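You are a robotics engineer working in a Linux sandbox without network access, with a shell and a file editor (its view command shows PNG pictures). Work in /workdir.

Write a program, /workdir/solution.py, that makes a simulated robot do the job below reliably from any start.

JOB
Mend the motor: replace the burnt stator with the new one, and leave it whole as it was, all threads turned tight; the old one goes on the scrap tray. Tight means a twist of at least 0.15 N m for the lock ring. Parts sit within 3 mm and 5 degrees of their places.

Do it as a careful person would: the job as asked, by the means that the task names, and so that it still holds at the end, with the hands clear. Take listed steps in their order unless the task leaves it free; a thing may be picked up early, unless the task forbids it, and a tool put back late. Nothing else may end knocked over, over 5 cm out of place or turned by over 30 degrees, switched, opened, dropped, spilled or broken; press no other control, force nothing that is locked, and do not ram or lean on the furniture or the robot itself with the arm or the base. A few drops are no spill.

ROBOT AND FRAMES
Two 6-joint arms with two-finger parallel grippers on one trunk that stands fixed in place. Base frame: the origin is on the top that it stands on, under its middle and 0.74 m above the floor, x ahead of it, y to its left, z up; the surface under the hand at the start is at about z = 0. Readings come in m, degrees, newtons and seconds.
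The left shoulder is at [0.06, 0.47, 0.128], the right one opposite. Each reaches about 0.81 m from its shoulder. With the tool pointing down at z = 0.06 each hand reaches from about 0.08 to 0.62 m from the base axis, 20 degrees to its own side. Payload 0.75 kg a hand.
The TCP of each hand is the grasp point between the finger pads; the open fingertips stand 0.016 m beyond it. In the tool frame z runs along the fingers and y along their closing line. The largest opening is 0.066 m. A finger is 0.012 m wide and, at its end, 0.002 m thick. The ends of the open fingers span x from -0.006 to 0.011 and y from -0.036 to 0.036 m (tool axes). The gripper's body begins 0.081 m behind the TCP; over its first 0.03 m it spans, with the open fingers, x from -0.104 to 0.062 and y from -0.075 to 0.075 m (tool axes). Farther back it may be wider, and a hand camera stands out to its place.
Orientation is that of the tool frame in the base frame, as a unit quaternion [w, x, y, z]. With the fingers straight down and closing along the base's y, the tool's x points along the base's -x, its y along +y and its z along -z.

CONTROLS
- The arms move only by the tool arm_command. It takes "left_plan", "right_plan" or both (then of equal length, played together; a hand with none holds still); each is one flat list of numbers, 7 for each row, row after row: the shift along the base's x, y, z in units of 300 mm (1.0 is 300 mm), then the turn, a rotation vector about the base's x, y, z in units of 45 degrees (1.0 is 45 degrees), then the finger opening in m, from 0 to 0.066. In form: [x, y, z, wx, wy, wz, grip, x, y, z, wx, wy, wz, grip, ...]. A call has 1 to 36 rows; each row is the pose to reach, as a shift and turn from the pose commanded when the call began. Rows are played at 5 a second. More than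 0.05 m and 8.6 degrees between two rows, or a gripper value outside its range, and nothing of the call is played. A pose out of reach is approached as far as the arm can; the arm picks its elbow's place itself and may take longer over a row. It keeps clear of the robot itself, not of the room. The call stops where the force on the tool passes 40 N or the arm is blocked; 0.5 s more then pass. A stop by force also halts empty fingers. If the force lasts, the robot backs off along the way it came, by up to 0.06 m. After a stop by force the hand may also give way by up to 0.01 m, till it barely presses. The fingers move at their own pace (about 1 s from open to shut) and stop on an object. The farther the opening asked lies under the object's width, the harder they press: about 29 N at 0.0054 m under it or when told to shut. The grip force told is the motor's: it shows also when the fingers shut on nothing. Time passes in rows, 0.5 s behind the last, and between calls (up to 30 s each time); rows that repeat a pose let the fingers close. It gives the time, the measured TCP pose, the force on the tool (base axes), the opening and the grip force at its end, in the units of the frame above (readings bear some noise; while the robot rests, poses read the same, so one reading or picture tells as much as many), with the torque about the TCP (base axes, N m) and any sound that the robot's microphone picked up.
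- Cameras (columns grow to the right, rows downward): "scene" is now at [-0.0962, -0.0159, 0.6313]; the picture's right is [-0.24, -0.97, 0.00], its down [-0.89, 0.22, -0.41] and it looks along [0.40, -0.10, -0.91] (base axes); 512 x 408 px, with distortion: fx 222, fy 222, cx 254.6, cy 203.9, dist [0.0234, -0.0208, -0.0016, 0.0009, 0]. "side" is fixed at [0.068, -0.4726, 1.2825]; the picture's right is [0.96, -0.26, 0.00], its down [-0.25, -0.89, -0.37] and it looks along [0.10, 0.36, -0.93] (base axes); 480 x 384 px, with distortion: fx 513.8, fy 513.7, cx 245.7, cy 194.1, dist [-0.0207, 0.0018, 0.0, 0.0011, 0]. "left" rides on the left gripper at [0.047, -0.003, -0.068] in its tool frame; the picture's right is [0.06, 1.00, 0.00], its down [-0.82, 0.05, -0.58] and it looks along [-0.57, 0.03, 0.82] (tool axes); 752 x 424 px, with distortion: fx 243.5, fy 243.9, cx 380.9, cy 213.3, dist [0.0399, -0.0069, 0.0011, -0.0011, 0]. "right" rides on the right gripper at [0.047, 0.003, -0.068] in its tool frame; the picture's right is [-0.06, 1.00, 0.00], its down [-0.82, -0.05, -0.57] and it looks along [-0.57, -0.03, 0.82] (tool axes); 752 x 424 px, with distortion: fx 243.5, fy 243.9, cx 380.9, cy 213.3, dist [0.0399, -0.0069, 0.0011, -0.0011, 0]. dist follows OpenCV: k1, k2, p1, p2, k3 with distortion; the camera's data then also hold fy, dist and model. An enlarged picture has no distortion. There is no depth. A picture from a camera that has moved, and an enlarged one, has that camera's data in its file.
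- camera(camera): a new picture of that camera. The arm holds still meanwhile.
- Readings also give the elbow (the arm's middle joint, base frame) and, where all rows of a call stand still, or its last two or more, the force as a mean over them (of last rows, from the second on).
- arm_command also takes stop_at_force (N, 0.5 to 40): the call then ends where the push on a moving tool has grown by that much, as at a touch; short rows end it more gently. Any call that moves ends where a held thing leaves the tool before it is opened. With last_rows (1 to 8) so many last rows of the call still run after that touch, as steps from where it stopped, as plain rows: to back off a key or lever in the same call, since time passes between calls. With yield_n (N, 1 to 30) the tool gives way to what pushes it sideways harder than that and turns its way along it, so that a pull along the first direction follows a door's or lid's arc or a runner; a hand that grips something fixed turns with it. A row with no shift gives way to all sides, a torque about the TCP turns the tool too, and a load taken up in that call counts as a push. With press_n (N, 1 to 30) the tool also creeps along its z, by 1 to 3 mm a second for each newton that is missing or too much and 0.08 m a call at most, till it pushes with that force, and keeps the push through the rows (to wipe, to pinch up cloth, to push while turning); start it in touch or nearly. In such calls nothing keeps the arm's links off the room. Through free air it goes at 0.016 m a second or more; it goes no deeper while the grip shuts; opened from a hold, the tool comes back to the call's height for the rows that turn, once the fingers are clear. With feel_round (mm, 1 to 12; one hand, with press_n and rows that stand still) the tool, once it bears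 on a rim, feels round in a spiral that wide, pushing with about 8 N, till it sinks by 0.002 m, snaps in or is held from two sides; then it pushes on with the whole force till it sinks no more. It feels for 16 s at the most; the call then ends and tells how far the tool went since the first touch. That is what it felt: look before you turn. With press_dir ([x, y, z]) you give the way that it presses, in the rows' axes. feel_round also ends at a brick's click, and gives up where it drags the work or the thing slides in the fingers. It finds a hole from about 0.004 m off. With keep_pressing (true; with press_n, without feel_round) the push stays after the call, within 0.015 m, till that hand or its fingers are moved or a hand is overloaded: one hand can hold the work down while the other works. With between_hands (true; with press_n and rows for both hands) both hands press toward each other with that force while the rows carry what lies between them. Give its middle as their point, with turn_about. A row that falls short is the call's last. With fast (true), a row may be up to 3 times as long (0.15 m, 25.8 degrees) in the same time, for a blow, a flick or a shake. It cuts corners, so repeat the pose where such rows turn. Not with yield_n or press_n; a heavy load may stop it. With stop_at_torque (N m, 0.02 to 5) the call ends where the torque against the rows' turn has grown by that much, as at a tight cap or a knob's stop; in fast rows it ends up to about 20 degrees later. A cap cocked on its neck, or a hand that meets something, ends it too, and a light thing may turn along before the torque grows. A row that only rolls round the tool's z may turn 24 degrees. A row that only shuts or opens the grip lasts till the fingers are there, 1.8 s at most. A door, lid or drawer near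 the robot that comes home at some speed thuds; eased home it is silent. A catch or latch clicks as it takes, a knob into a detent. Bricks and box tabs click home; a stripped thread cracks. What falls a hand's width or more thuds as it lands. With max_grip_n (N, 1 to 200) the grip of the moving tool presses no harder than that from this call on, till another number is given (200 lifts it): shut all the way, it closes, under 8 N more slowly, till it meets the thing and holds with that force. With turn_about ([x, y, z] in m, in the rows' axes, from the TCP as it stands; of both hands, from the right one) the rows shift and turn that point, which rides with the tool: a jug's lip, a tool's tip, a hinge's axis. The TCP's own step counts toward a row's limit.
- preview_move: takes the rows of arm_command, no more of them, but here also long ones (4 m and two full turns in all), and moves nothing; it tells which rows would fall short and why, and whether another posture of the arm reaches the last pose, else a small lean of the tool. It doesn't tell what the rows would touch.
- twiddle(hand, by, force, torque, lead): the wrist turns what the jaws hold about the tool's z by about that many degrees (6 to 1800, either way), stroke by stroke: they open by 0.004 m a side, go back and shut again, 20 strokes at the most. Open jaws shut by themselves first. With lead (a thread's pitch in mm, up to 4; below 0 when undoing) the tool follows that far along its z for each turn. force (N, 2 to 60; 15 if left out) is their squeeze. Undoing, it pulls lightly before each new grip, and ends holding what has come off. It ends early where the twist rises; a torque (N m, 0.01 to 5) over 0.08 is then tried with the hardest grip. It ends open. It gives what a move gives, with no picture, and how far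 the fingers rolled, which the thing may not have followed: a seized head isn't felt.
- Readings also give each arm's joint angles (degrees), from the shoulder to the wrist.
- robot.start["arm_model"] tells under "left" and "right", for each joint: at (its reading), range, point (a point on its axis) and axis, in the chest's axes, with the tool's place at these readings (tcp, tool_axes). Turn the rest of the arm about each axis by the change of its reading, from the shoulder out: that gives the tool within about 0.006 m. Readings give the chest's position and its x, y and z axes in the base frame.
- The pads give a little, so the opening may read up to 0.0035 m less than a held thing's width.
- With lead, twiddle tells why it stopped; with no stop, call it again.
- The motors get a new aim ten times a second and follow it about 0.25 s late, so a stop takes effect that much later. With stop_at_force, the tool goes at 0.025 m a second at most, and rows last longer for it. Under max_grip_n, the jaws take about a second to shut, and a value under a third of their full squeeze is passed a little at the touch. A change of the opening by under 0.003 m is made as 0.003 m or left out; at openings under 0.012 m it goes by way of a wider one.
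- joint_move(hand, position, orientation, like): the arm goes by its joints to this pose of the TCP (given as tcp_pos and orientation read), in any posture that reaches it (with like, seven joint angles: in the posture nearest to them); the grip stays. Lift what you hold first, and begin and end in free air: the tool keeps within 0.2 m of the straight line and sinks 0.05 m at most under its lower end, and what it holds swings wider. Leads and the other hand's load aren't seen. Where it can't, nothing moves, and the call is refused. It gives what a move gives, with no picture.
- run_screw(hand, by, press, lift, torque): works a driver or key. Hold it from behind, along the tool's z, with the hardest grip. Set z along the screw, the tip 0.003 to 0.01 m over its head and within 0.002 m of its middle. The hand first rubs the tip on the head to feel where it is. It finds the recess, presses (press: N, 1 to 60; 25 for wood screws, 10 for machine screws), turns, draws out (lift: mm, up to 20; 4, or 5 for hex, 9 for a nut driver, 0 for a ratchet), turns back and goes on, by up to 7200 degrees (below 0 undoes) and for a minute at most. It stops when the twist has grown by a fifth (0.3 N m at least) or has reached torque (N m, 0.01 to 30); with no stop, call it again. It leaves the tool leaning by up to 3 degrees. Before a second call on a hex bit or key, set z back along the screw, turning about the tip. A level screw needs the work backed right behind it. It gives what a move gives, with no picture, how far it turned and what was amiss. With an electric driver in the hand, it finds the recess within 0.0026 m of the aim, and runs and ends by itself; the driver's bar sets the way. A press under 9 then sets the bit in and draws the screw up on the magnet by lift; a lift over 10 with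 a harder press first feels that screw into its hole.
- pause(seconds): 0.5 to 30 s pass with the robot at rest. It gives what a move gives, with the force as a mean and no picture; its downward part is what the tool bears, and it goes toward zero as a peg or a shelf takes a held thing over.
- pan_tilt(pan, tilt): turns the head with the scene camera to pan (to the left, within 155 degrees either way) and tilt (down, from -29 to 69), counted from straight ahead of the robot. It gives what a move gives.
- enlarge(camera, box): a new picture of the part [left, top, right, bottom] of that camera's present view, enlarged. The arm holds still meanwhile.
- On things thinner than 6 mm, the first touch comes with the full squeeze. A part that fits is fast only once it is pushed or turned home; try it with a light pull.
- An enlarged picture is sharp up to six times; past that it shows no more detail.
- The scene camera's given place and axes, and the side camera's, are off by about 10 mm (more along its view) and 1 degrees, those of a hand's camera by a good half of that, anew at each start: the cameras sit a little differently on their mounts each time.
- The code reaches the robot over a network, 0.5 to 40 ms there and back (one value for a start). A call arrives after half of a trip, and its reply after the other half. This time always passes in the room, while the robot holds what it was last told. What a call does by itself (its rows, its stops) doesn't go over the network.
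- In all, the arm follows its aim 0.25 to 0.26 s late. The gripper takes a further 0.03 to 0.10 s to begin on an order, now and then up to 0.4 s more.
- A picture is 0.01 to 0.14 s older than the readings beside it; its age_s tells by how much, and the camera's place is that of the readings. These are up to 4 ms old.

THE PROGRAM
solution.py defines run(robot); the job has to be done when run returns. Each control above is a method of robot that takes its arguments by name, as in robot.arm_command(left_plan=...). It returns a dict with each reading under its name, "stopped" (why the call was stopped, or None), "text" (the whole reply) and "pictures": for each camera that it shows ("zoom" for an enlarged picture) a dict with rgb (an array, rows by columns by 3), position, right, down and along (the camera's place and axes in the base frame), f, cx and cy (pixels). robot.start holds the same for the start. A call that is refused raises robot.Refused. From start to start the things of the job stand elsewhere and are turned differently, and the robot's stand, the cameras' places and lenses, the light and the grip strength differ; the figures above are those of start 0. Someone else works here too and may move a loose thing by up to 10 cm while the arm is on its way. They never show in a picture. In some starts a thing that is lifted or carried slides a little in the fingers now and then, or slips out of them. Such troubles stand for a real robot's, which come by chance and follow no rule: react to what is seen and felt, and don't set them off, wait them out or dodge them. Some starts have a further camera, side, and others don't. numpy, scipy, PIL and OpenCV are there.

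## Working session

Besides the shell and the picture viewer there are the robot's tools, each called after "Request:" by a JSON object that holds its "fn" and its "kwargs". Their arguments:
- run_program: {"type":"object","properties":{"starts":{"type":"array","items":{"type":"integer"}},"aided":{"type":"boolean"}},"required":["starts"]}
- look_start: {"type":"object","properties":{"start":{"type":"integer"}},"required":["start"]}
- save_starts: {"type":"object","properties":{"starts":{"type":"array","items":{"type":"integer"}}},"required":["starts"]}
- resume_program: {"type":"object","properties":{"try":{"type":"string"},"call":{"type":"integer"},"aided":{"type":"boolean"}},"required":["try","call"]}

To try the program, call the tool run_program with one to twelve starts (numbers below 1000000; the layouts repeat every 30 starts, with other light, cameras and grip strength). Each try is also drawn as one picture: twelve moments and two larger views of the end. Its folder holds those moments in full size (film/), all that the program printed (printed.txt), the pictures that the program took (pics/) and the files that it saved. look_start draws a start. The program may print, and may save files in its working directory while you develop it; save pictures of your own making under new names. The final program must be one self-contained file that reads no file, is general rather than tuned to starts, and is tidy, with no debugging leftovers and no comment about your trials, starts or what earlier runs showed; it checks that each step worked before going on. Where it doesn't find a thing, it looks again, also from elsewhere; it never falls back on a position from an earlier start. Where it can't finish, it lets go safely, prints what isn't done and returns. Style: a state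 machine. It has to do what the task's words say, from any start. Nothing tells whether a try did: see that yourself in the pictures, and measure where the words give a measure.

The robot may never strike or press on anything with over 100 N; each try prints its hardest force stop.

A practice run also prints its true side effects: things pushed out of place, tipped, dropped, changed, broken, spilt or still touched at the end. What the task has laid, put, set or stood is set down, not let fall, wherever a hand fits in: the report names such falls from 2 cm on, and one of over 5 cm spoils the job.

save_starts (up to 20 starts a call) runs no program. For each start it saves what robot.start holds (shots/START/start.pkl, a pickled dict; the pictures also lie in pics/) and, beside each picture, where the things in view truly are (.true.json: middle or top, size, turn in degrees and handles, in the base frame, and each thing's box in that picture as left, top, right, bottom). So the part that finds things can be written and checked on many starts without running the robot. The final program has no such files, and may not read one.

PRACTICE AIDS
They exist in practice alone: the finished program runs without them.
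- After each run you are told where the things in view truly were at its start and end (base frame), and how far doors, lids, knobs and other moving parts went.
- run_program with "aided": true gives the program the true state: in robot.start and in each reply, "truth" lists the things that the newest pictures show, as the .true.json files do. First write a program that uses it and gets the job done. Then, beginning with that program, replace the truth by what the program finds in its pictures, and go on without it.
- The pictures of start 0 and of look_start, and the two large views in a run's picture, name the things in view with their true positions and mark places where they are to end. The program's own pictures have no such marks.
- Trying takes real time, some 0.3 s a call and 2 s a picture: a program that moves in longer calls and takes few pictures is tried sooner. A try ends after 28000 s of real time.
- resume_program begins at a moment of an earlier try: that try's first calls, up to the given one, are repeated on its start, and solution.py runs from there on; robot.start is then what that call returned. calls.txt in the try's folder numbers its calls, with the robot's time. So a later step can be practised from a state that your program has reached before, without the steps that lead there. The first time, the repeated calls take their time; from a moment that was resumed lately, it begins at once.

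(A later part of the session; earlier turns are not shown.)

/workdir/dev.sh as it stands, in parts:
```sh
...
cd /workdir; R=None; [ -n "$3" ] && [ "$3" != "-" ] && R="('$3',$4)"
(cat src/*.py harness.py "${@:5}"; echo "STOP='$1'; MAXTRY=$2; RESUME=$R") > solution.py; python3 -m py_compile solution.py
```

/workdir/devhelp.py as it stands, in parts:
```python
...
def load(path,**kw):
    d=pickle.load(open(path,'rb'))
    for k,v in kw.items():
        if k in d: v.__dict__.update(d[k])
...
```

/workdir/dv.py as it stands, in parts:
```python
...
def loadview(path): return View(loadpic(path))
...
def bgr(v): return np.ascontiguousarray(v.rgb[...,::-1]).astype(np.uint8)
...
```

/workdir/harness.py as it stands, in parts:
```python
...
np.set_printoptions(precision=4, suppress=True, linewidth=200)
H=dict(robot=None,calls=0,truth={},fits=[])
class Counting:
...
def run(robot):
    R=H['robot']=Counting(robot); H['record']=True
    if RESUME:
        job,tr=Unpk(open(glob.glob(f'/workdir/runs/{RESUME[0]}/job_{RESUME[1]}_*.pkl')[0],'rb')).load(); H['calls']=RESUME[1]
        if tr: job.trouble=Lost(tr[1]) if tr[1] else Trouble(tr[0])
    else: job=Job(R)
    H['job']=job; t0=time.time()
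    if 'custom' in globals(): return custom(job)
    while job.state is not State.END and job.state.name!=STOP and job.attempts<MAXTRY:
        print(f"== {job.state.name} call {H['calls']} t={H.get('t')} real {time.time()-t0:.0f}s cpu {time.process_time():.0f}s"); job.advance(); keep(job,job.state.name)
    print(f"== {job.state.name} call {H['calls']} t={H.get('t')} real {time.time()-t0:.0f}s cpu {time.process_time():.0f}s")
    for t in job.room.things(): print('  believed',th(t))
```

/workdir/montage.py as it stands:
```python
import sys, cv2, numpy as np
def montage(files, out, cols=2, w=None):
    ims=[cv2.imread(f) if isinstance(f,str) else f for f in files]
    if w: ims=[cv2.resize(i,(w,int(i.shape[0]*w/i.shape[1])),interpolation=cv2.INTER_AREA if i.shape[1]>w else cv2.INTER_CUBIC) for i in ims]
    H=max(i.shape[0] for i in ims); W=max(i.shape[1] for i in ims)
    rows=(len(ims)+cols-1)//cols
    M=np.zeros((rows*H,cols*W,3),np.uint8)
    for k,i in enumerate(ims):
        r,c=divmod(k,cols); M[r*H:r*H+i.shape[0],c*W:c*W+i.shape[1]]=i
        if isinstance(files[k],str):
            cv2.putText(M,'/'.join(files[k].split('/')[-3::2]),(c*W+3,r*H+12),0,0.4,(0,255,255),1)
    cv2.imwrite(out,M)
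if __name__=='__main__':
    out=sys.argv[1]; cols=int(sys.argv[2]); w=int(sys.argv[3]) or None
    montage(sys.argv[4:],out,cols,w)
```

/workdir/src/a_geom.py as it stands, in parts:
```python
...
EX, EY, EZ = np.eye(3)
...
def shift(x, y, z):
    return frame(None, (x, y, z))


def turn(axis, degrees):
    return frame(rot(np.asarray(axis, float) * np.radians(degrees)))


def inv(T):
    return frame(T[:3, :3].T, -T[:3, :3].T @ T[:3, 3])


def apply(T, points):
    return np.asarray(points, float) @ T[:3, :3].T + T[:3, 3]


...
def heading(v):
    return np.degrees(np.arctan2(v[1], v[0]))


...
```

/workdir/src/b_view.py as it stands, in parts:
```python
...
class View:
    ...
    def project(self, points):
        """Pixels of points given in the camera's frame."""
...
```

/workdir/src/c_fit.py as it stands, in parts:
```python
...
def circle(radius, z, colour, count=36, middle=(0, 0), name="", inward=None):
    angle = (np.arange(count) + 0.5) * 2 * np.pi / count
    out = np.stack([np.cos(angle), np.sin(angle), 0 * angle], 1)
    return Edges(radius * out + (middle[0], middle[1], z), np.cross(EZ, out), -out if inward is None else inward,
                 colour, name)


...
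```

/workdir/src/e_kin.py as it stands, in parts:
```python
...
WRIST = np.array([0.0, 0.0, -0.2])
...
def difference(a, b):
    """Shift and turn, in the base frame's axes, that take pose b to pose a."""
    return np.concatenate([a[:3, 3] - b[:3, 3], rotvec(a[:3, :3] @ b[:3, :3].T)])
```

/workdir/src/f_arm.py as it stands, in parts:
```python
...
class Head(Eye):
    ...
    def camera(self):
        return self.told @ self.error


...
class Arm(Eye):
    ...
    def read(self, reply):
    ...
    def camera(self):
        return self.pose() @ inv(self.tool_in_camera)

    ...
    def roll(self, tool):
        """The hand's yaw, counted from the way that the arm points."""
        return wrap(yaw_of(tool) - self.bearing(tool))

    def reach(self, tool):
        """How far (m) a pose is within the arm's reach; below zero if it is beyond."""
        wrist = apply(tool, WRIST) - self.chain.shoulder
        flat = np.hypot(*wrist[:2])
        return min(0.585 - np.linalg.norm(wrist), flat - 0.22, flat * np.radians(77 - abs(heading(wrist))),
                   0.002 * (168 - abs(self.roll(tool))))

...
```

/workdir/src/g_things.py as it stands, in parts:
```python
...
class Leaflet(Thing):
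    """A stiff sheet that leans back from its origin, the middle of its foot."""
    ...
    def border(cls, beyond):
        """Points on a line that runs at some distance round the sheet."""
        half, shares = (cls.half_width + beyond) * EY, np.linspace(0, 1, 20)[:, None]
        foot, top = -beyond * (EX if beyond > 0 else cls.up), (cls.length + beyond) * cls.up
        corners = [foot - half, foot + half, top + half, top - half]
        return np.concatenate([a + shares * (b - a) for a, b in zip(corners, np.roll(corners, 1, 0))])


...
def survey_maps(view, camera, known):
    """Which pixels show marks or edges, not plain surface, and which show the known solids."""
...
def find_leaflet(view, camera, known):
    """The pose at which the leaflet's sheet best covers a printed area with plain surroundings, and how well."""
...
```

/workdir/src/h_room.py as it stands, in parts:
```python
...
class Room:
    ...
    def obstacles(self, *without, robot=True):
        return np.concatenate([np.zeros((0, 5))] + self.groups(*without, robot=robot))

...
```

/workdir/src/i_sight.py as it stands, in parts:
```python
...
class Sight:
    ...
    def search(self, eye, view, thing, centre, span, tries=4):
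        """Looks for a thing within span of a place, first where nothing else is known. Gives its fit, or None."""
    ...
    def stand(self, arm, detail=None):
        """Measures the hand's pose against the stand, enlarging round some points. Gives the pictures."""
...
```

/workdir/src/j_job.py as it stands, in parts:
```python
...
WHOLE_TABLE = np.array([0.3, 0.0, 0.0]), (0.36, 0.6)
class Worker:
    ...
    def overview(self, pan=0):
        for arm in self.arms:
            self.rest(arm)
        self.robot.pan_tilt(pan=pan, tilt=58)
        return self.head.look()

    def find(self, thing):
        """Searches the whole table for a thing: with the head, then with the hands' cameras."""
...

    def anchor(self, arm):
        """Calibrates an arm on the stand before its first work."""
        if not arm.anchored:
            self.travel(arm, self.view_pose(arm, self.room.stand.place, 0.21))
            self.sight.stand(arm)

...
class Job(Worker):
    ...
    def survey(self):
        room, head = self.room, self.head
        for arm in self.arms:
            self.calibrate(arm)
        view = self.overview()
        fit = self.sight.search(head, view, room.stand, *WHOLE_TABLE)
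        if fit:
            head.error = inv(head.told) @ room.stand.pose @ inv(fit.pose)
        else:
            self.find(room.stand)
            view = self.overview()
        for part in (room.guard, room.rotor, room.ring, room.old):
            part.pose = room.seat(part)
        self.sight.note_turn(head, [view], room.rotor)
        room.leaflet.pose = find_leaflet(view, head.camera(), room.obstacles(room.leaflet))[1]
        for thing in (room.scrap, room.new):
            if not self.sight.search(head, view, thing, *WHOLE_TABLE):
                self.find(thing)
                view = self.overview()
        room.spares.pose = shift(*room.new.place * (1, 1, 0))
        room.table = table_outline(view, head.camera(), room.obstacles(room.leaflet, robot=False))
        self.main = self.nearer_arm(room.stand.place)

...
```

Request:
{"fn": "run_program", "kwargs": {"starts": [0,1,2,3,4,5], "aided": true}}

```text
start 0: the program ran to its end; ended at 25 s after 17 calls; force stops 0; side effects: none; picture: runs/029_start0/film.png
truly, at the start (base frame, m): thrust stand middle [0.205, 0.009, 0.043], turned -43.0 degrees; new stator middle [0.314, 0.251, 0.012], turned -85.0 degrees; propeller rotor middle [0.205, 0.009, 0.087], turned -43.0 degrees; wire guard middle [0.205, 0.009, 0.085], turned -43.0 degrees; scrap tray top [0.316, -0.287, 0.004], turned -76.0 degrees; spares tray middle [0.314, 0.251, 0.007], turned -85.0 degrees; motor leaflet middle [0.544, 0.072, 0.133], turned -84.0 degrees; scrap tray middle [0.316, -0.287, 0.014], turned -76.0 degrees
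truly, at the end (base frame, m): thrust stand middle [0.205, 0.009, 0.043], turned -43.0 degrees; new stator middle [0.314, 0.251, 0.012], turned -85.0 degrees; propeller rotor middle [0.205, 0.009, 0.087], turned -43.0 degrees; wire guard middle [0.205, 0.009, 0.085], turned -43.0 degrees; scrap tray top [0.316, -0.287, 0.004], turned -76.0 degrees; scrap tray middle [0.316, -0.287, 0.014], turned -76.0 degrees; spares tray middle [0.314, 0.251, 0.007], turned -85.0 degrees
  [1] fly: miss [-0.7  0.4 -2.8] l tip=[370.5 469.6 252.8] roll=-0 lean=[-0.8  0.2] F=[ 5.5 -1.1  2.5] w=0.0659
  [4] fingers: left 1.00 [ 1.2 -2.6  7.1]
  [5] fly: miss [ 0.2  0.8 -3. ] r tip=[ 370.  -470.8  253. ] roll=1 lean=[0.8 0.2] F=[5.6 0.5 2.7] w=0.0659
  [8] fingers: right 1.00 [-0.4 -3.5  7.5]
  [9] fly: miss [-0.5 -0.   1.7] l tip=[370.3 470.  250.5] roll=-0 lean=[0.7 0.8] F=[-3.9  0.9 -2.1] w=0.0659
  [10] fly: miss [-1.6 -1.3  1.6] r tip=[ 371.8 -468.7  250.9] roll=-1 lean=[-1.2  0.9] F=[-4.9 -0.8 -3.4] w=0.0659
  [13] search: scene True 0.72/33 thrust stand [223.9  14.2  -0. ] yaw -43.5 
  [14] search: scene True 0.94/33 scrap tray [ 333.5 -281.7    0. ] yaw 14.5 
  [17] search: scene True 0.68/18 new stator [334.8 257.7   2.1] yaw 7.3 
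  believed thrust stand [223.9  14.2  -0. ] yaw -43.5
  believed scrap tray [ 333.5 -281.7    0. ] yaw 14.5
  believed spares tray [334.8 257.7   0. ] yaw 0.0
  believed leaflet [410. 290.   0.] yaw 24.0
  believed wire guard [223.9  14.2  12. ] yaw -43.5
  believed rotor [223.9  14.2  60. ] yaw -43.6
  believed lock ring [223.9  14.2  77.2] yaw -43.5
  believed burnt stator [223.9  14.2  62.2] yaw -43.5
  believed new stator [334.8 257.7   2.1] yaw 7.3
cpu 5.852331229

start 1: the program ran to its end; ended at 25 s after 15 calls; force stops 0; side effects: none; picture: runs/029_start1/film.png
truly, at the start (base frame, m): thrust stand middle [0.255, -0.013, 0.043], turned -128.0 degrees; new stator middle [0.308, 0.231, 0.012], turned -76.0 degrees; lock ring middle [0.255, -0.013, 0.08], turned -128.0 degrees; propeller rotor middle [0.255, -0.013, 0.087], turned -128.0 degrees; wire guard middle [0.255, -0.013, 0.085], turned -128.0 degrees; burnt stator middle [0.255, -0.013, 0.069], turned -128.0 degrees; scrap tray top [0.297, -0.264, 0.004], turned -81.0 degrees; scrap tray middle [0.297, -0.264, 0.014], turned -81.0 degrees; spares tray middle [0.308, 0.231, 0.007], turned -76.0 degrees; motor leaflet middle [0.544, 0.068, 0.133], turned -86.0 degrees
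truly, at the end (base frame, m): thrust stand middle [0.255, -0.013, 0.043], turned -128.0 degrees; new stator middle [0.308, 0.231, 0.012], turned -76.0 degrees; propeller rotor middle [0.255, -0.013, 0.087], turned -128.0 degrees; wire guard middle [0.255, -0.013, 0.085], turned -128.0 degrees; scrap tray top [0.297, -0.264, 0.004], turned -81.0 degrees; scrap tray middle [0.297, -0.264, 0.014], turned -81.0 degrees; spares tray middle [0.308, 0.231, 0.007], turned -76.0 degrees
  [1] fly: miss [ 0.5 -0.6 -1.6] l tip=[369.5 470.8 266.2] roll=-1 lean=[-1.   0.3] F=[ 6.2 -0.5  3.3] w=0.0659
  [4] fingers: left 0.99 [ 2.5 -1.6 -1.4]
  [5] fly: miss [-1.9 -1.1 -2.6] r tip=[ 372.3 -468.7  252.6] roll=1 lean=[1.1 0.3] F=[4.6 0.9 2. ] w=0.0659
  [8] fingers: right 1.00 [ 0.9 -1.9 -3. ]
  [9] fly: miss [-1.5 -0.3  0.9] l tip=[371.6 470.5 265.6] roll=0 lean=[1.3 0.5] F=[-3.6  1.5 -2.8] w=0.0659
  [10] fly: miss [ 2.2  0.  -0.7] r tip=[ 368.2 -469.8  252. ] roll=-0 lean=[-1.1  0.5] F=[-3.8 -0.5 -2.8] w=0.0659
  [13] search: scene True 0.69/33 thrust stand [237.3  -7.8   0. ] yaw -38.1 
  [14] search: scene True 1.00/33 scrap tray [ 277.4 -258.3    0. ] yaw 8.9 
  [15] search: scene True 0.66/6 new stator [293.1 238.6   0.6] yaw -2.1 
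  believed thrust stand [237.3  -7.8   0. ] yaw -38.1
  believed scrap tray [ 277.4 -258.3    0. ] yaw 8.9
  believed spares tray [293.1 238.6   0. ] yaw 0.0
  believed leaflet [ 250. -120.    0.] yaw -12.0
  believed wire guard [237.3  -7.8  12. ] yaw -38.1
  believed rotor [237.3  -7.8  60. ] yaw 51.4
  believed lock ring [237.3  -7.8  77.2] yaw -38.1
  believed burnt stator [237.3  -7.8  62.2] yaw -38.1
  believed new stator [293.1 238.6   0.6] yaw -2.1
cpu 5.92402691

start 2: the program ran to its end; ended at 25 s after 17 calls; force stops 0; side effects: none; picture: runs/029_start2/film.png
truly, at the start (base frame, m): thrust stand middle [0.26, 0.059, 0.043], turned -76.0 degrees; new stator middle [0.365, 0.297, 0.012], turned -54.0 degrees; lock ring middle [0.26, 0.059, 0.08], turned -76.0 degrees; propeller rotor middle [0.26, 0.059, 0.087], turned -76.0 degrees; wire guard middle [0.26, 0.059, 0.085], turned -76.0 degrees; burnt stator middle [0.26, 0.059, 0.069], turned -76.0 degrees; scrap tray top [0.313, -0.227, 0.004], turned -74.0 degrees; scrap tray middle [0.313, -0.227, 0.014], turned -74.0 degrees; motor leaflet middle [0.566, -0.033, 0.133], turned -96.0 degrees; spares tray middle [0.365, 0.297, 0.007], turned -54.0 degrees
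truly, at the end (base frame, m): thrust stand middle [0.26, 0.059, 0.043], turned -76.0 degrees; new stator middle [0.365, 0.297, 0.012], turned -54.0 degrees; propeller rotor middle [0.26, 0.059, 0.087], turned -76.0 degrees; wire guard middle [0.26, 0.059, 0.085], turned -76.0 degrees; scrap tray top [0.313, -0.227, 0.004], turned -74.0 degrees; spares tray middle [0.365, 0.297, 0.007], turned -54.0 degrees; scrap tray middle [0.313, -0.227, 0.014], turned -74.0 degrees
  [1] fly: miss [ 0.7  1.1 -1.4] l tip=[369.1 469.  257.6] roll=-0 lean=[-0.9  0.3] F=[ 4.  -0.3  1.8] w=0.0659
  [4] fingers: left 1.00 [-0.2  0.7  0.6]
  [5] fly: miss [ 1.1  1.2 -4.2] r tip=[ 369.  -471.2  254.2] roll=1 lean=[0.9 0.3] F=[ 5.6 -0.1  4. ] w=0.0659
  [8] fingers: right 1.00 [  5.5 -12.9   0.1]
  [9] fly: miss [-0.6  0.6  2. ] l tip=[370.3 469.4 255.6] roll=0 lean=[1.2 1.1] F=[-4.9  0.2 -4.1] w=0.0659
  [10] fly: miss [-1.4  0.9  0.9] r tip=[ 371.5 -470.9  253.4] roll=0 lean=[-1.   1.1] F=[-5.2 -0.3 -2.8] w=0.0659
  [13] search: scene True 0.73/33 thrust stand [270.   71.2  -0. ] yaw 13.9 
  [14] search: scene True 1.00/33 scrap tray [ 323.2 -214.4    0. ] yaw 16.0 
  [17] search: scene True 0.86/18 new stator [376.8 311.2   3.3] yaw 12.3 
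  believed thrust stand [270.   71.2  -0. ] yaw 13.9
  believed scrap tray [ 323.2 -214.4    0. ] yaw 16.0
  believed spares tray [376.8 311.2   0. ] yaw 0.0
  believed leaflet [ 250. -290.    0.] yaw -24.0
  believed wire guard [270.   71.2  12. ] yaw 13.9
  believed rotor [270.   71.2  60. ] yaw 103.6
  believed lock ring [270.   71.2  77.2] yaw 13.9
  believed burnt stator [270.   71.2  62.2] yaw 13.9
  believed new stator [376.8 311.2   3.3] yaw 12.3
cpu 5.908537928

start 3: the program ran to its end; ended at 25 s after 16 calls; force stops 0; side effects: none; picture: runs/029_start3/film.png
truly, at the start (base frame, m): thrust stand middle [0.198, 0.006, 0.043], turned -94.0 degrees; new stator middle [0.184, 0.227, 0.012], turned -78.0 degrees; propeller rotor middle [0.198, 0.006, 0.087], turned -94.0 degrees; wire guard middle [0.198, 0.006, 0.085], turned -94.0 degrees; scrap tray top [0.219, -0.198, 0.004], turned -89.0 degrees; motor leaflet middle [0.458, 0.126, 0.133], turned -89.0 degrees; scrap tray middle [0.219, -0.198, 0.014], turned -89.0 degrees; spares tray middle [0.184, 0.227, 0.007], turned -78.0 degrees
truly, at the end (base frame, m): thrust stand middle [0.198, 0.006, 0.043], turned -94.0 degrees; new stator middle [0.184, 0.227, 0.012], turned -78.0 degrees; propeller rotor middle [0.198, 0.006, 0.087], turned -94.0 degrees; wire guard middle [0.198, 0.006, 0.085], turned -94.0 degrees; scrap tray top [0.219, -0.198, 0.004], turned -89.0 degrees; motor leaflet middle [0.458, 0.126, 0.133], turned -89.0 degrees; scrap tray middle [0.219, -0.198, 0.014], turned -89.0 degrees; spares tray middle [0.184, 0.227, 0.007], turned -78.0 degrees
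  [1] fly: miss [-1.  -0.3 -1.4] l tip=[370.7 470.5 279.1] roll=-0 lean=[-0.7  0.4] F=[ 6.5 -1.   3.9] w=0.066
  [4] fingers: left 1.00 [ 1.3  2.5 -1.5]
  [5] fly: miss [ 0.1  2.  -2. ] r tip=[ 370.  -471.8  262.9] roll=1 lean=[0.9 0.4] F=[6.2 1.3 4.2] w=0.066
  [8] fingers: right 0.99 [ 4.9 -1.5  6.1]
  [9] fly: miss [-0.4 -0.   1.2] l tip=[370.1 470.1 277.5] roll=0 lean=[1.2 1. ] F=[-4.8  1.1 -4.5] w=0.066
  [10] fly: miss [-0.5 -1.   0.4] r tip=[ 370.6 -468.9  262.3] roll=-1 lean=[-1.3  1.1] F=[-5.5 -1.1 -5.1] w=0.066
  [13] search: scene True 0.77/33 thrust stand [194.8   5.    0. ] yaw -4.2 
  [14] search: scene True 0.95/33 scrap tray [ 214.9 -198.2    0. ] yaw 0.8 
  [16] search: scene True 0.69/12 new stator [183.4 227.9   0.2] yaw -5.3 
  believed thrust stand [194.8   5.    0. ] yaw -4.2
  believed scrap tray [ 214.9 -198.2    0. ] yaw 0.8
  believed spares tray [183.4 227.9   0. ] yaw 0.0
  believed leaflet [ 250. -300.    0.] yaw -24.0
  believed wire guard [194.8   5.   12. ] yaw -4.2
  believed rotor [194.8   5.   60. ] yaw 85.4
  believed lock ring [194.8   5.   77.2] yaw -4.2
  believed burnt stator [194.8   5.   62.2] yaw -4.2
  believed new stator [183.4 227.9   0.2] yaw -5.3
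cpu 5.753108607

start 4: the program ran to its end; ended at 25 s after 15 calls; force stops 0; side effects: none; picture: runs/029_start4/film.png
truly, at the start (base frame, m): thrust stand middle [0.197, -0.001, 0.043], turned -83.0 degrees; new stator middle [0.301, 0.214, 0.012], turned -96.0 degrees; lock ring middle [0.197, -0.001, 0.08], turned -83.0 degrees; propeller rotor middle [0.197, -0.001, 0.087], turned -83.0 degrees; wire guard middle [0.197, -0.001, 0.085], turned -83.0 degrees; scrap tray top [0.275, -0.26, 0.004], turned -110.0 degrees; motor leaflet middle [0.528, 0.026, 0.133], turned -79.0 degrees; scrap tray middle [0.275, -0.26, 0.014], turned -110.0 degrees; spares tray middle [0.301, 0.214, 0.007], turned -96.0 degrees
truly, at the end (base frame, m): thrust stand middle [0.197, -0.001, 0.043], turned -83.0 degrees; new stator middle [0.301, 0.214, 0.012], turned -96.0 degrees; lock ring middle [0.197, -0.001, 0.08], turned -83.0 degrees; propeller rotor middle [0.197, -0.001, 0.087], turned -83.0 degrees; wire guard middle [0.197, -0.001, 0.085], turned -83.0 degrees; scrap tray top [0.275, -0.26, 0.004], turned -110.0 degrees; scrap tray middle [0.275, -0.26, 0.014], turned -110.0 degrees; spares tray middle [0.301, 0.214, 0.007], turned -96.0 degrees
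  [1] fly: miss [-0.6  0.1 -4.7] l tip=[370.5 469.8 254.7] roll=-1 lean=[-1.1  0.2] F=[ 4.4 -1.1  2.9] w=0.0659
  [4] fingers: left 0.98 [-1.5 -1.1 -5. ]
  [5] fly: miss [-1.4  0.9 -2.5] r tip=[ 371.3 -471.   252.5] roll=1 lean=[1.2 0.3] F=[6.  1.5 3.6] w=0.0659
  [8] fingers: right 0.98 [-0.2 -7.1 -3. ]
  [9] fly: miss [-0.4  0.8  1.3] l tip=[370.3 469.1 253. ] roll=0 lean=[0.9 0.9] F=[-2.7  0.8 -1.3] w=0.0659
  [10] fly: miss [-0.4  0.1  0.2] r tip=[ 370.3 -470.2  251.2] roll=-0 lean=[-1.   0.7] F=[-4.6 -0.8 -2.8] w=0.0659
  [13] search: scene True 0.73/33 thrust stand [200.3  -6.5  -0. ] yaw 6.5 
  [14] search: scene True 0.99/33 scrap tray [ 281.5 -273.7   -0. ] yaw -20.4 
  [15] search: scene True 0.74/6 new stator [309.6 208.    0.1] yaw 5.4 
  believed thrust stand [200.3  -6.5  -0. ] yaw 6.5
  believed scrap tray [ 281.5 -273.7   -0. ] yaw -20.4
  believed spares tray [309.6 208.    0. ] yaw 0.0
  believed leaflet [ 250. -110.    0.] yaw -15.0
  believed wire guard [200.3  -6.5  12. ] yaw 6.5
  believed rotor [200.3  -6.5  60. ] yaw 96.3
  believed lock ring [200.3  -6.5  77.2] yaw 6.5
  believed burnt stator [200.3  -6.5  62.2] yaw 6.5
  believed new stator [309.6 208.    0.1] yaw 5.4
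cpu 5.826155319

start 5: the program ran to its end; ended at 24 s after 16 calls; force stops 0; side effects: none; picture: runs/029_start5/film.png
truly, at the start (base frame, m): thrust stand middle [0.194, -0.05, 0.043], turned -103.0 degrees; new stator middle [0.226, 0.239, 0.012], turned -58.0 degrees; propeller rotor middle [0.194, -0.05, 0.087], turned -103.0 degrees; wire guard middle [0.194, -0.05, 0.085], turned -103.0 degrees; scrap tray top [0.217, -0.336, 0.004], turned -71.0 degrees; motor leaflet middle [0.465, -0.042, 0.133], turned -82.0 degrees; scrap tray middle [0.217, -0.336, 0.014], turned -71.0 degrees; spares tray middle [0.226, 0.239, 0.007], turned -58.0 degrees
truly, at the end (base frame, m): thrust stand middle [0.194, -0.05, 0.043], turned -103.0 degrees; new stator middle [0.226, 0.239, 0.012], turned -58.0 degrees; propeller rotor middle [0.194, -0.05, 0.087], turned -103.0 degrees; wire guard middle [0.194, -0.05, 0.085], turned -103.0 degrees; scrap tray top [0.217, -0.336, 0.004], turned -71.0 degrees; scrap tray middle [0.217, -0.336, 0.014], turned -71.0 degrees; spares tray middle [0.226, 0.239, 0.007], turned -58.0 degrees
  [1] fly: miss [ 0.2 -1.5 -5.8] l tip=[369.8 471.5 255.8] roll=-1 lean=[-1.2  0.2] F=[ 5.9 -1.5  2.7] w=0.066
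  [4] fingers: left 0.98 [-0.5 -2.5 -0.8]
  [6] fly: miss [-1.  -1.2 -1.9] r tip=[ 371.  -468.8  251.9] roll=0 lean=[ 0.5 -0.4] F=[6.6 1.1 4.1] w=0.066
  [9] fingers: right 1.00 [ 9.4 -6.2  5.1]
  [10] fly: miss [ 0.1 -0.7  1.8] l tip=[369.9 470.7 253.8] roll=0 lean=[0.8 0.9] F=[-5.2  1.3 -3.8] w=0.066
  [11] fly: miss [ 0.1  0.7 -0.1] r tip=[ 369.9 -470.7  250.4] roll=-0 lean=[-1.2  0.6] F=[-5.1 -2.  -2.2] w=0.066
  [14] search: scene True 0.75/33 thrust stand [196.4 -48.6   0. ] yaw -13.7 
  [15] search: scene True 0.97/33 scrap tray [ 227.8 -344.7   -0. ] yaw 16.4 
  [16] search: scene True 0.73/6 new stator [231.3 241.4   0.1] yaw -3.1 
  believed thrust stand [196.4 -48.6   0. ] yaw -13.7
  believed scrap tray [ 227.8 -344.7   -0. ] yaw 16.4
  believed spares tray [231.3 241.4   0. ] yaw 0.0
  believed leaflet [ 300. -160.    0.] yaw -12.0
  believed wire guard [196.4 -48.6  12. ] yaw -13.7
  believed rotor [196.4 -48.6  60. ] yaw 76.0
  believed lock ring [196.4 -48.6  77.2] yaw -13.7
  believed burnt stator [196.4 -48.6  62.2] yaw -13.7
  believed new stator [231.3 241.4   0.1] yaw -3.1
cpu 5.767268099
```

```bash
cd /workdir && cat >> dv.py <<'E'
class _U(pickle.Unpickler):
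    def persistent_load(s,p): return None if p=='robot' else globals()[p]
def loadjob(run,tag='*'): return _U(open(sorted(glob.glob(f'{run}/job_{tag}*.pkl'))[0],'rb')).load()[0]
def truth(i): return {t['name']:t for t in json.load(open(f'shots/{i%30}/pics/000_scene.true.json'))['things'] if 'centre' in t}
E
cat > t_leaf.py <<'E'
from dv import *
ims=[]
for n in (0,1,3):
    run=f'runs/029_start{n}'; job=loadjob(run); room=job.room; v=loadview(sorted(glob.glob(run+'/pics/*scene.png'))[-1]); cam=job.head.camera()
    busy,masked=survey_maps(v,cam,room.obstacles(room.leaflet))
    im=bgr(v); t=truth(n)['motor leaflet']; L=shift(t['centre'][0],t['centre'][1],0)@turn(EZ,t['yaw']+90)@shift(-.097,0,0)
    for p in v.project(apply(inv(cam)@L,Leaflet.border(0))): cv2.circle(im,tuple(p.round().astype(int).tolist()),1,(255,0,255),-1)
    for p in v.project(apply(inv(cam),room.table)): cv2.circle(im,tuple(p.round().astype(int).tolist()),1,(0,255,0),-1)
    ims+=[im,np.dstack([busy*255,busy*255,np.maximum(masked*128,busy*255)]).astype(np.uint8)]
montage(ims,'v/a.png',2,640)
E
python3 t_leaf.py
```

```text
(no output)
```

View /workdir/v/a.png

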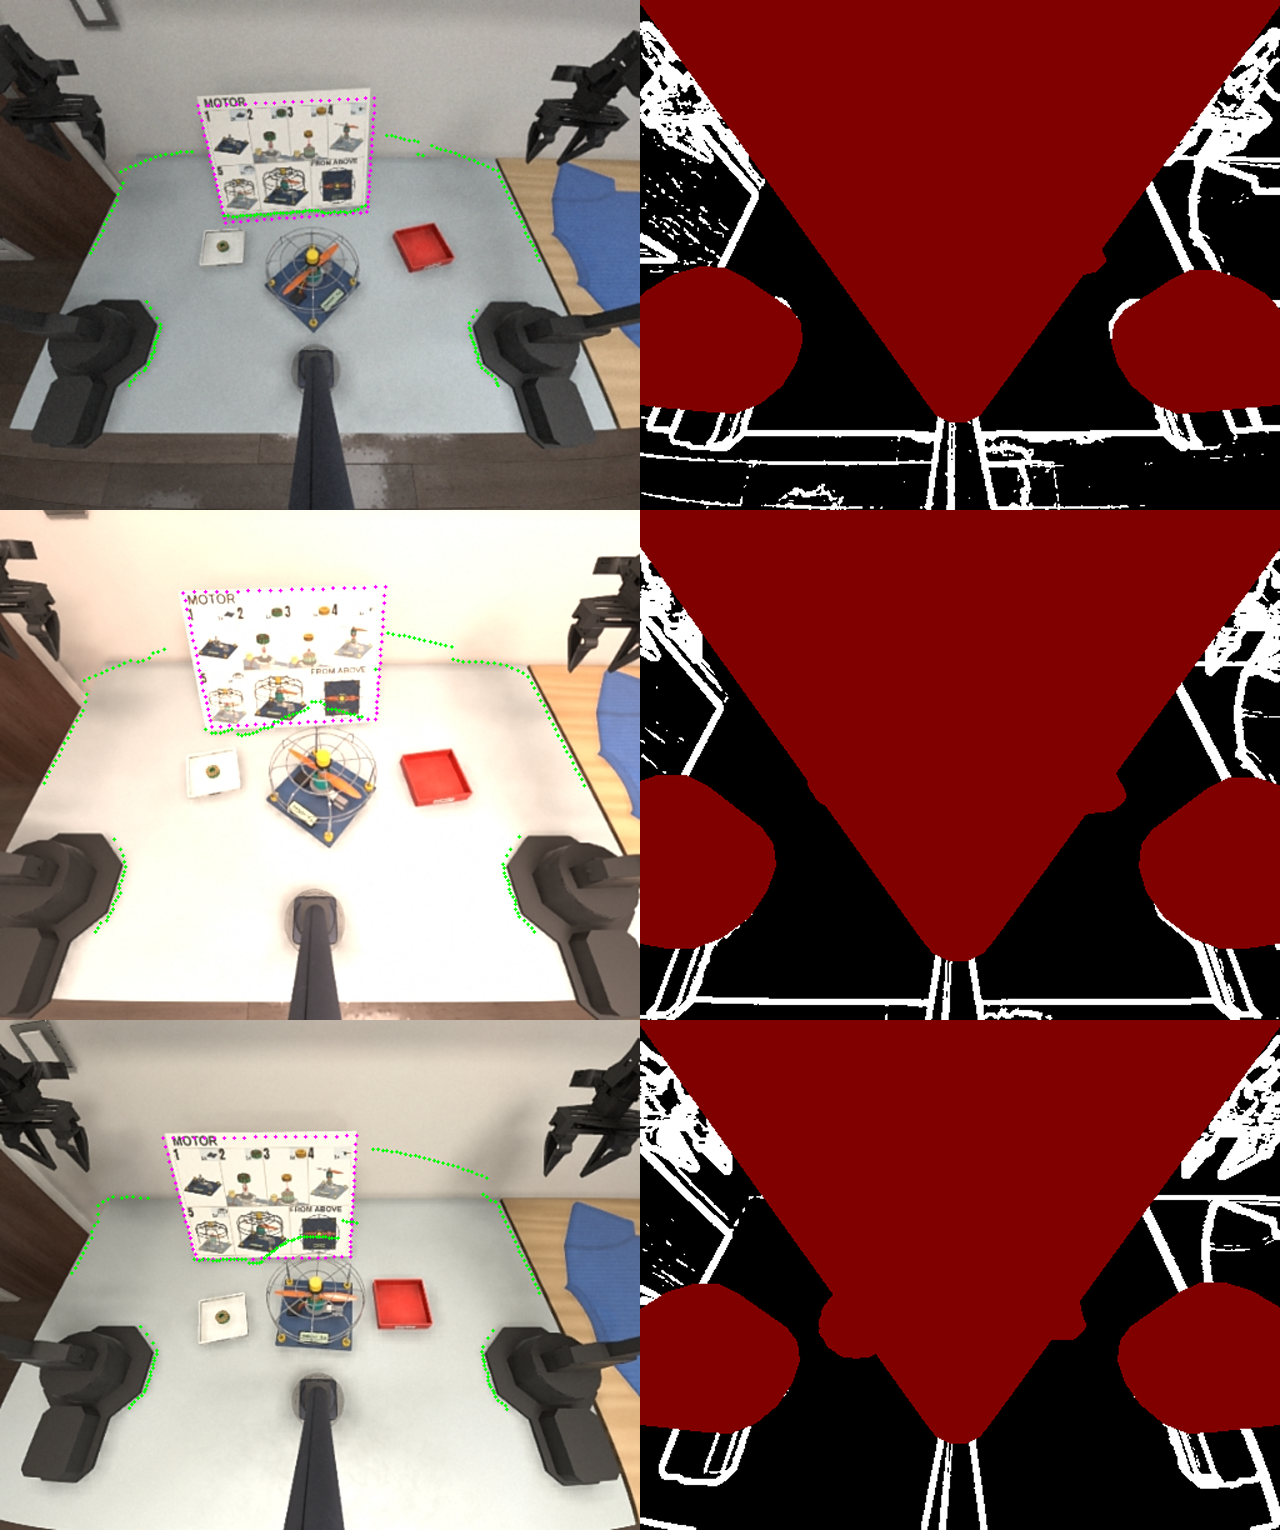

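```bash
cd /workdir && python3 - <<'E'
s=open('src/j_job.py').read()
old=s[s.index('        room.leaflet.pose = find_leaflet'):s.index('        room.spares.pose = ')]
new='''        for thing in (room.scrap, room.new):
            if not self.sight.search(head, view, thing, *WHOLE_TABLE):
                self.find(thing)
                view = self.overview()
            room.leaflet.pose = find_leaflet(view, head.camera(), room.obstacles(room.leaflet, robot=False))[1]
'''
s=s.replace(old,new)
open('src/j_job.py','w').write(s)
s=open('src/f_arm.py').read()
old=s[s.index('        wrist = apply(tool, WRIST) - self.chain.shoulder\n        flat'):s.index('    def anchor(')]
new='''        wrist = apply(inv(self.bias) @ tool, WRIST) - self.chain.shoulder
        flat, swing = np.hypot(*wrist[:2]), heading(wrist) - np.degrees(self.offsets[0]) * self.chain.axes[0, 2]
        return min(0.585 - np.linalg.norm(wrist), flat - 0.22, flat * np.radians(77 - abs(swing)),
                   0.002 * (168 - abs(self.roll(tool))))

'''
s=s.replace(old,new)
open('src/f_arm.py','w').write(s)
s=open('harness.py').read()
s=s.replace("H=dict(robot=None","""_print=print
def print(*a,**k):
    with open('log.txt','a') as f: _print(*a,**k,file=f)
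    if a and str(a[0]).startswith(('Trying','Not done','!')): _print(*a,**k)
H=dict(robot=None""")
s=s.replace('''    print(f"== {job.state.name} call {H['calls']} t={H.get('t')} real {time.time()-t0:.0f}s cpu {time.process_time():.0f}s")
    for t''','''    print(f"!== {job.state.name} call {H['calls']} t={H.get('t')} real {time.time()-t0:.0f}s cpu {time.process_time():.0f}s")
    for t''')
open('harness.py','w').write(s)
E
cat > t_leaf.py <<'E'
from dv import *
import time
ims=[]
for run in sorted(glob.glob(sys.argv[1])):
    n=int(run.split('start')[1]); job=loadjob(run); room=job.room; v=loadview(sorted(glob.glob(run+'/pics/*scene.png'))[-1]); cam=job.head.camera()
    T=truth(n); t=T['motor leaflet']; L=shift(t['centre'][0],t['centre'][1],0)@turn(EZ,t['yaw']+90)@shift(-.097,0,0)
    L=shift(*(room.stand.place-np.array(T['thrust stand']['centre']))*(1,1,0))@L
    t0=time.time(); sc,P=find_leaflet(v,cam,room.obstacles(room.leaflet,robot=False))
    print(n,round(float(sc),2),(difference(P,L)[:2]*1000).round(),np.degrees(difference(P,L)[5]).round(),f'{time.time()-t0:.1f}s')
E
python3 t_leaf.py 'runs/029*'
```

```text
0 0.89 [4. 3.] 0.0 0.5s
1 0.74 [-20.  34.] -10.0 0.5s
2 0.87 [0. 1.] 0.0 0.5s
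3 0.9 [ 2. -3.] 2.0 0.5s
4 0.92 [ 4. -2.] -2.0 0.5s
5 0.9 [9. 4.] -2.0 0.4s
```

```bash
cd /workdir && cat > t_x.py <<'E'
from dv import *
ims=[]
for n in (1,2):
    run=f'runs/029_start{n}'; job=loadjob(run); room=job.room; v=loadview(sorted(glob.glob(run+'/pics/*scene.png'))[-1]); cam=job.head.camera()
    busy,masked=survey_maps(v,cam,room.obstacles(room.leaflet,robot=False))
    printed = cv2.morphologyEx(busy, cv2.MORPH_CLOSE, cv2.getStructuringElement(cv2.MORPH_ELLIPSE, (21, 21)))
    printed = cv2.GaussianBlur(cv2.morphologyEx(printed, cv2.MORPH_OPEN, np.ones((7, 7), np.uint8)), (0, 0), 2)
    im=bgr(v); L=find_leaflet(v,cam,room.obstacles(room.leaflet,robot=False))[1]
    for p in v.project(apply(inv(cam)@L,Leaflet.border(0))): cv2.circle(im,tuple(p.round().astype(int).tolist()),1,(255,0,255),-1)
    ims+=[im,np.dstack([busy*255,printed*150,np.maximum(masked*128,busy*255)]).astype(np.uint8)]
montage(ims,'v/a.png',2,640)
E
python3 t_x.py
```

```text
(no output)
```

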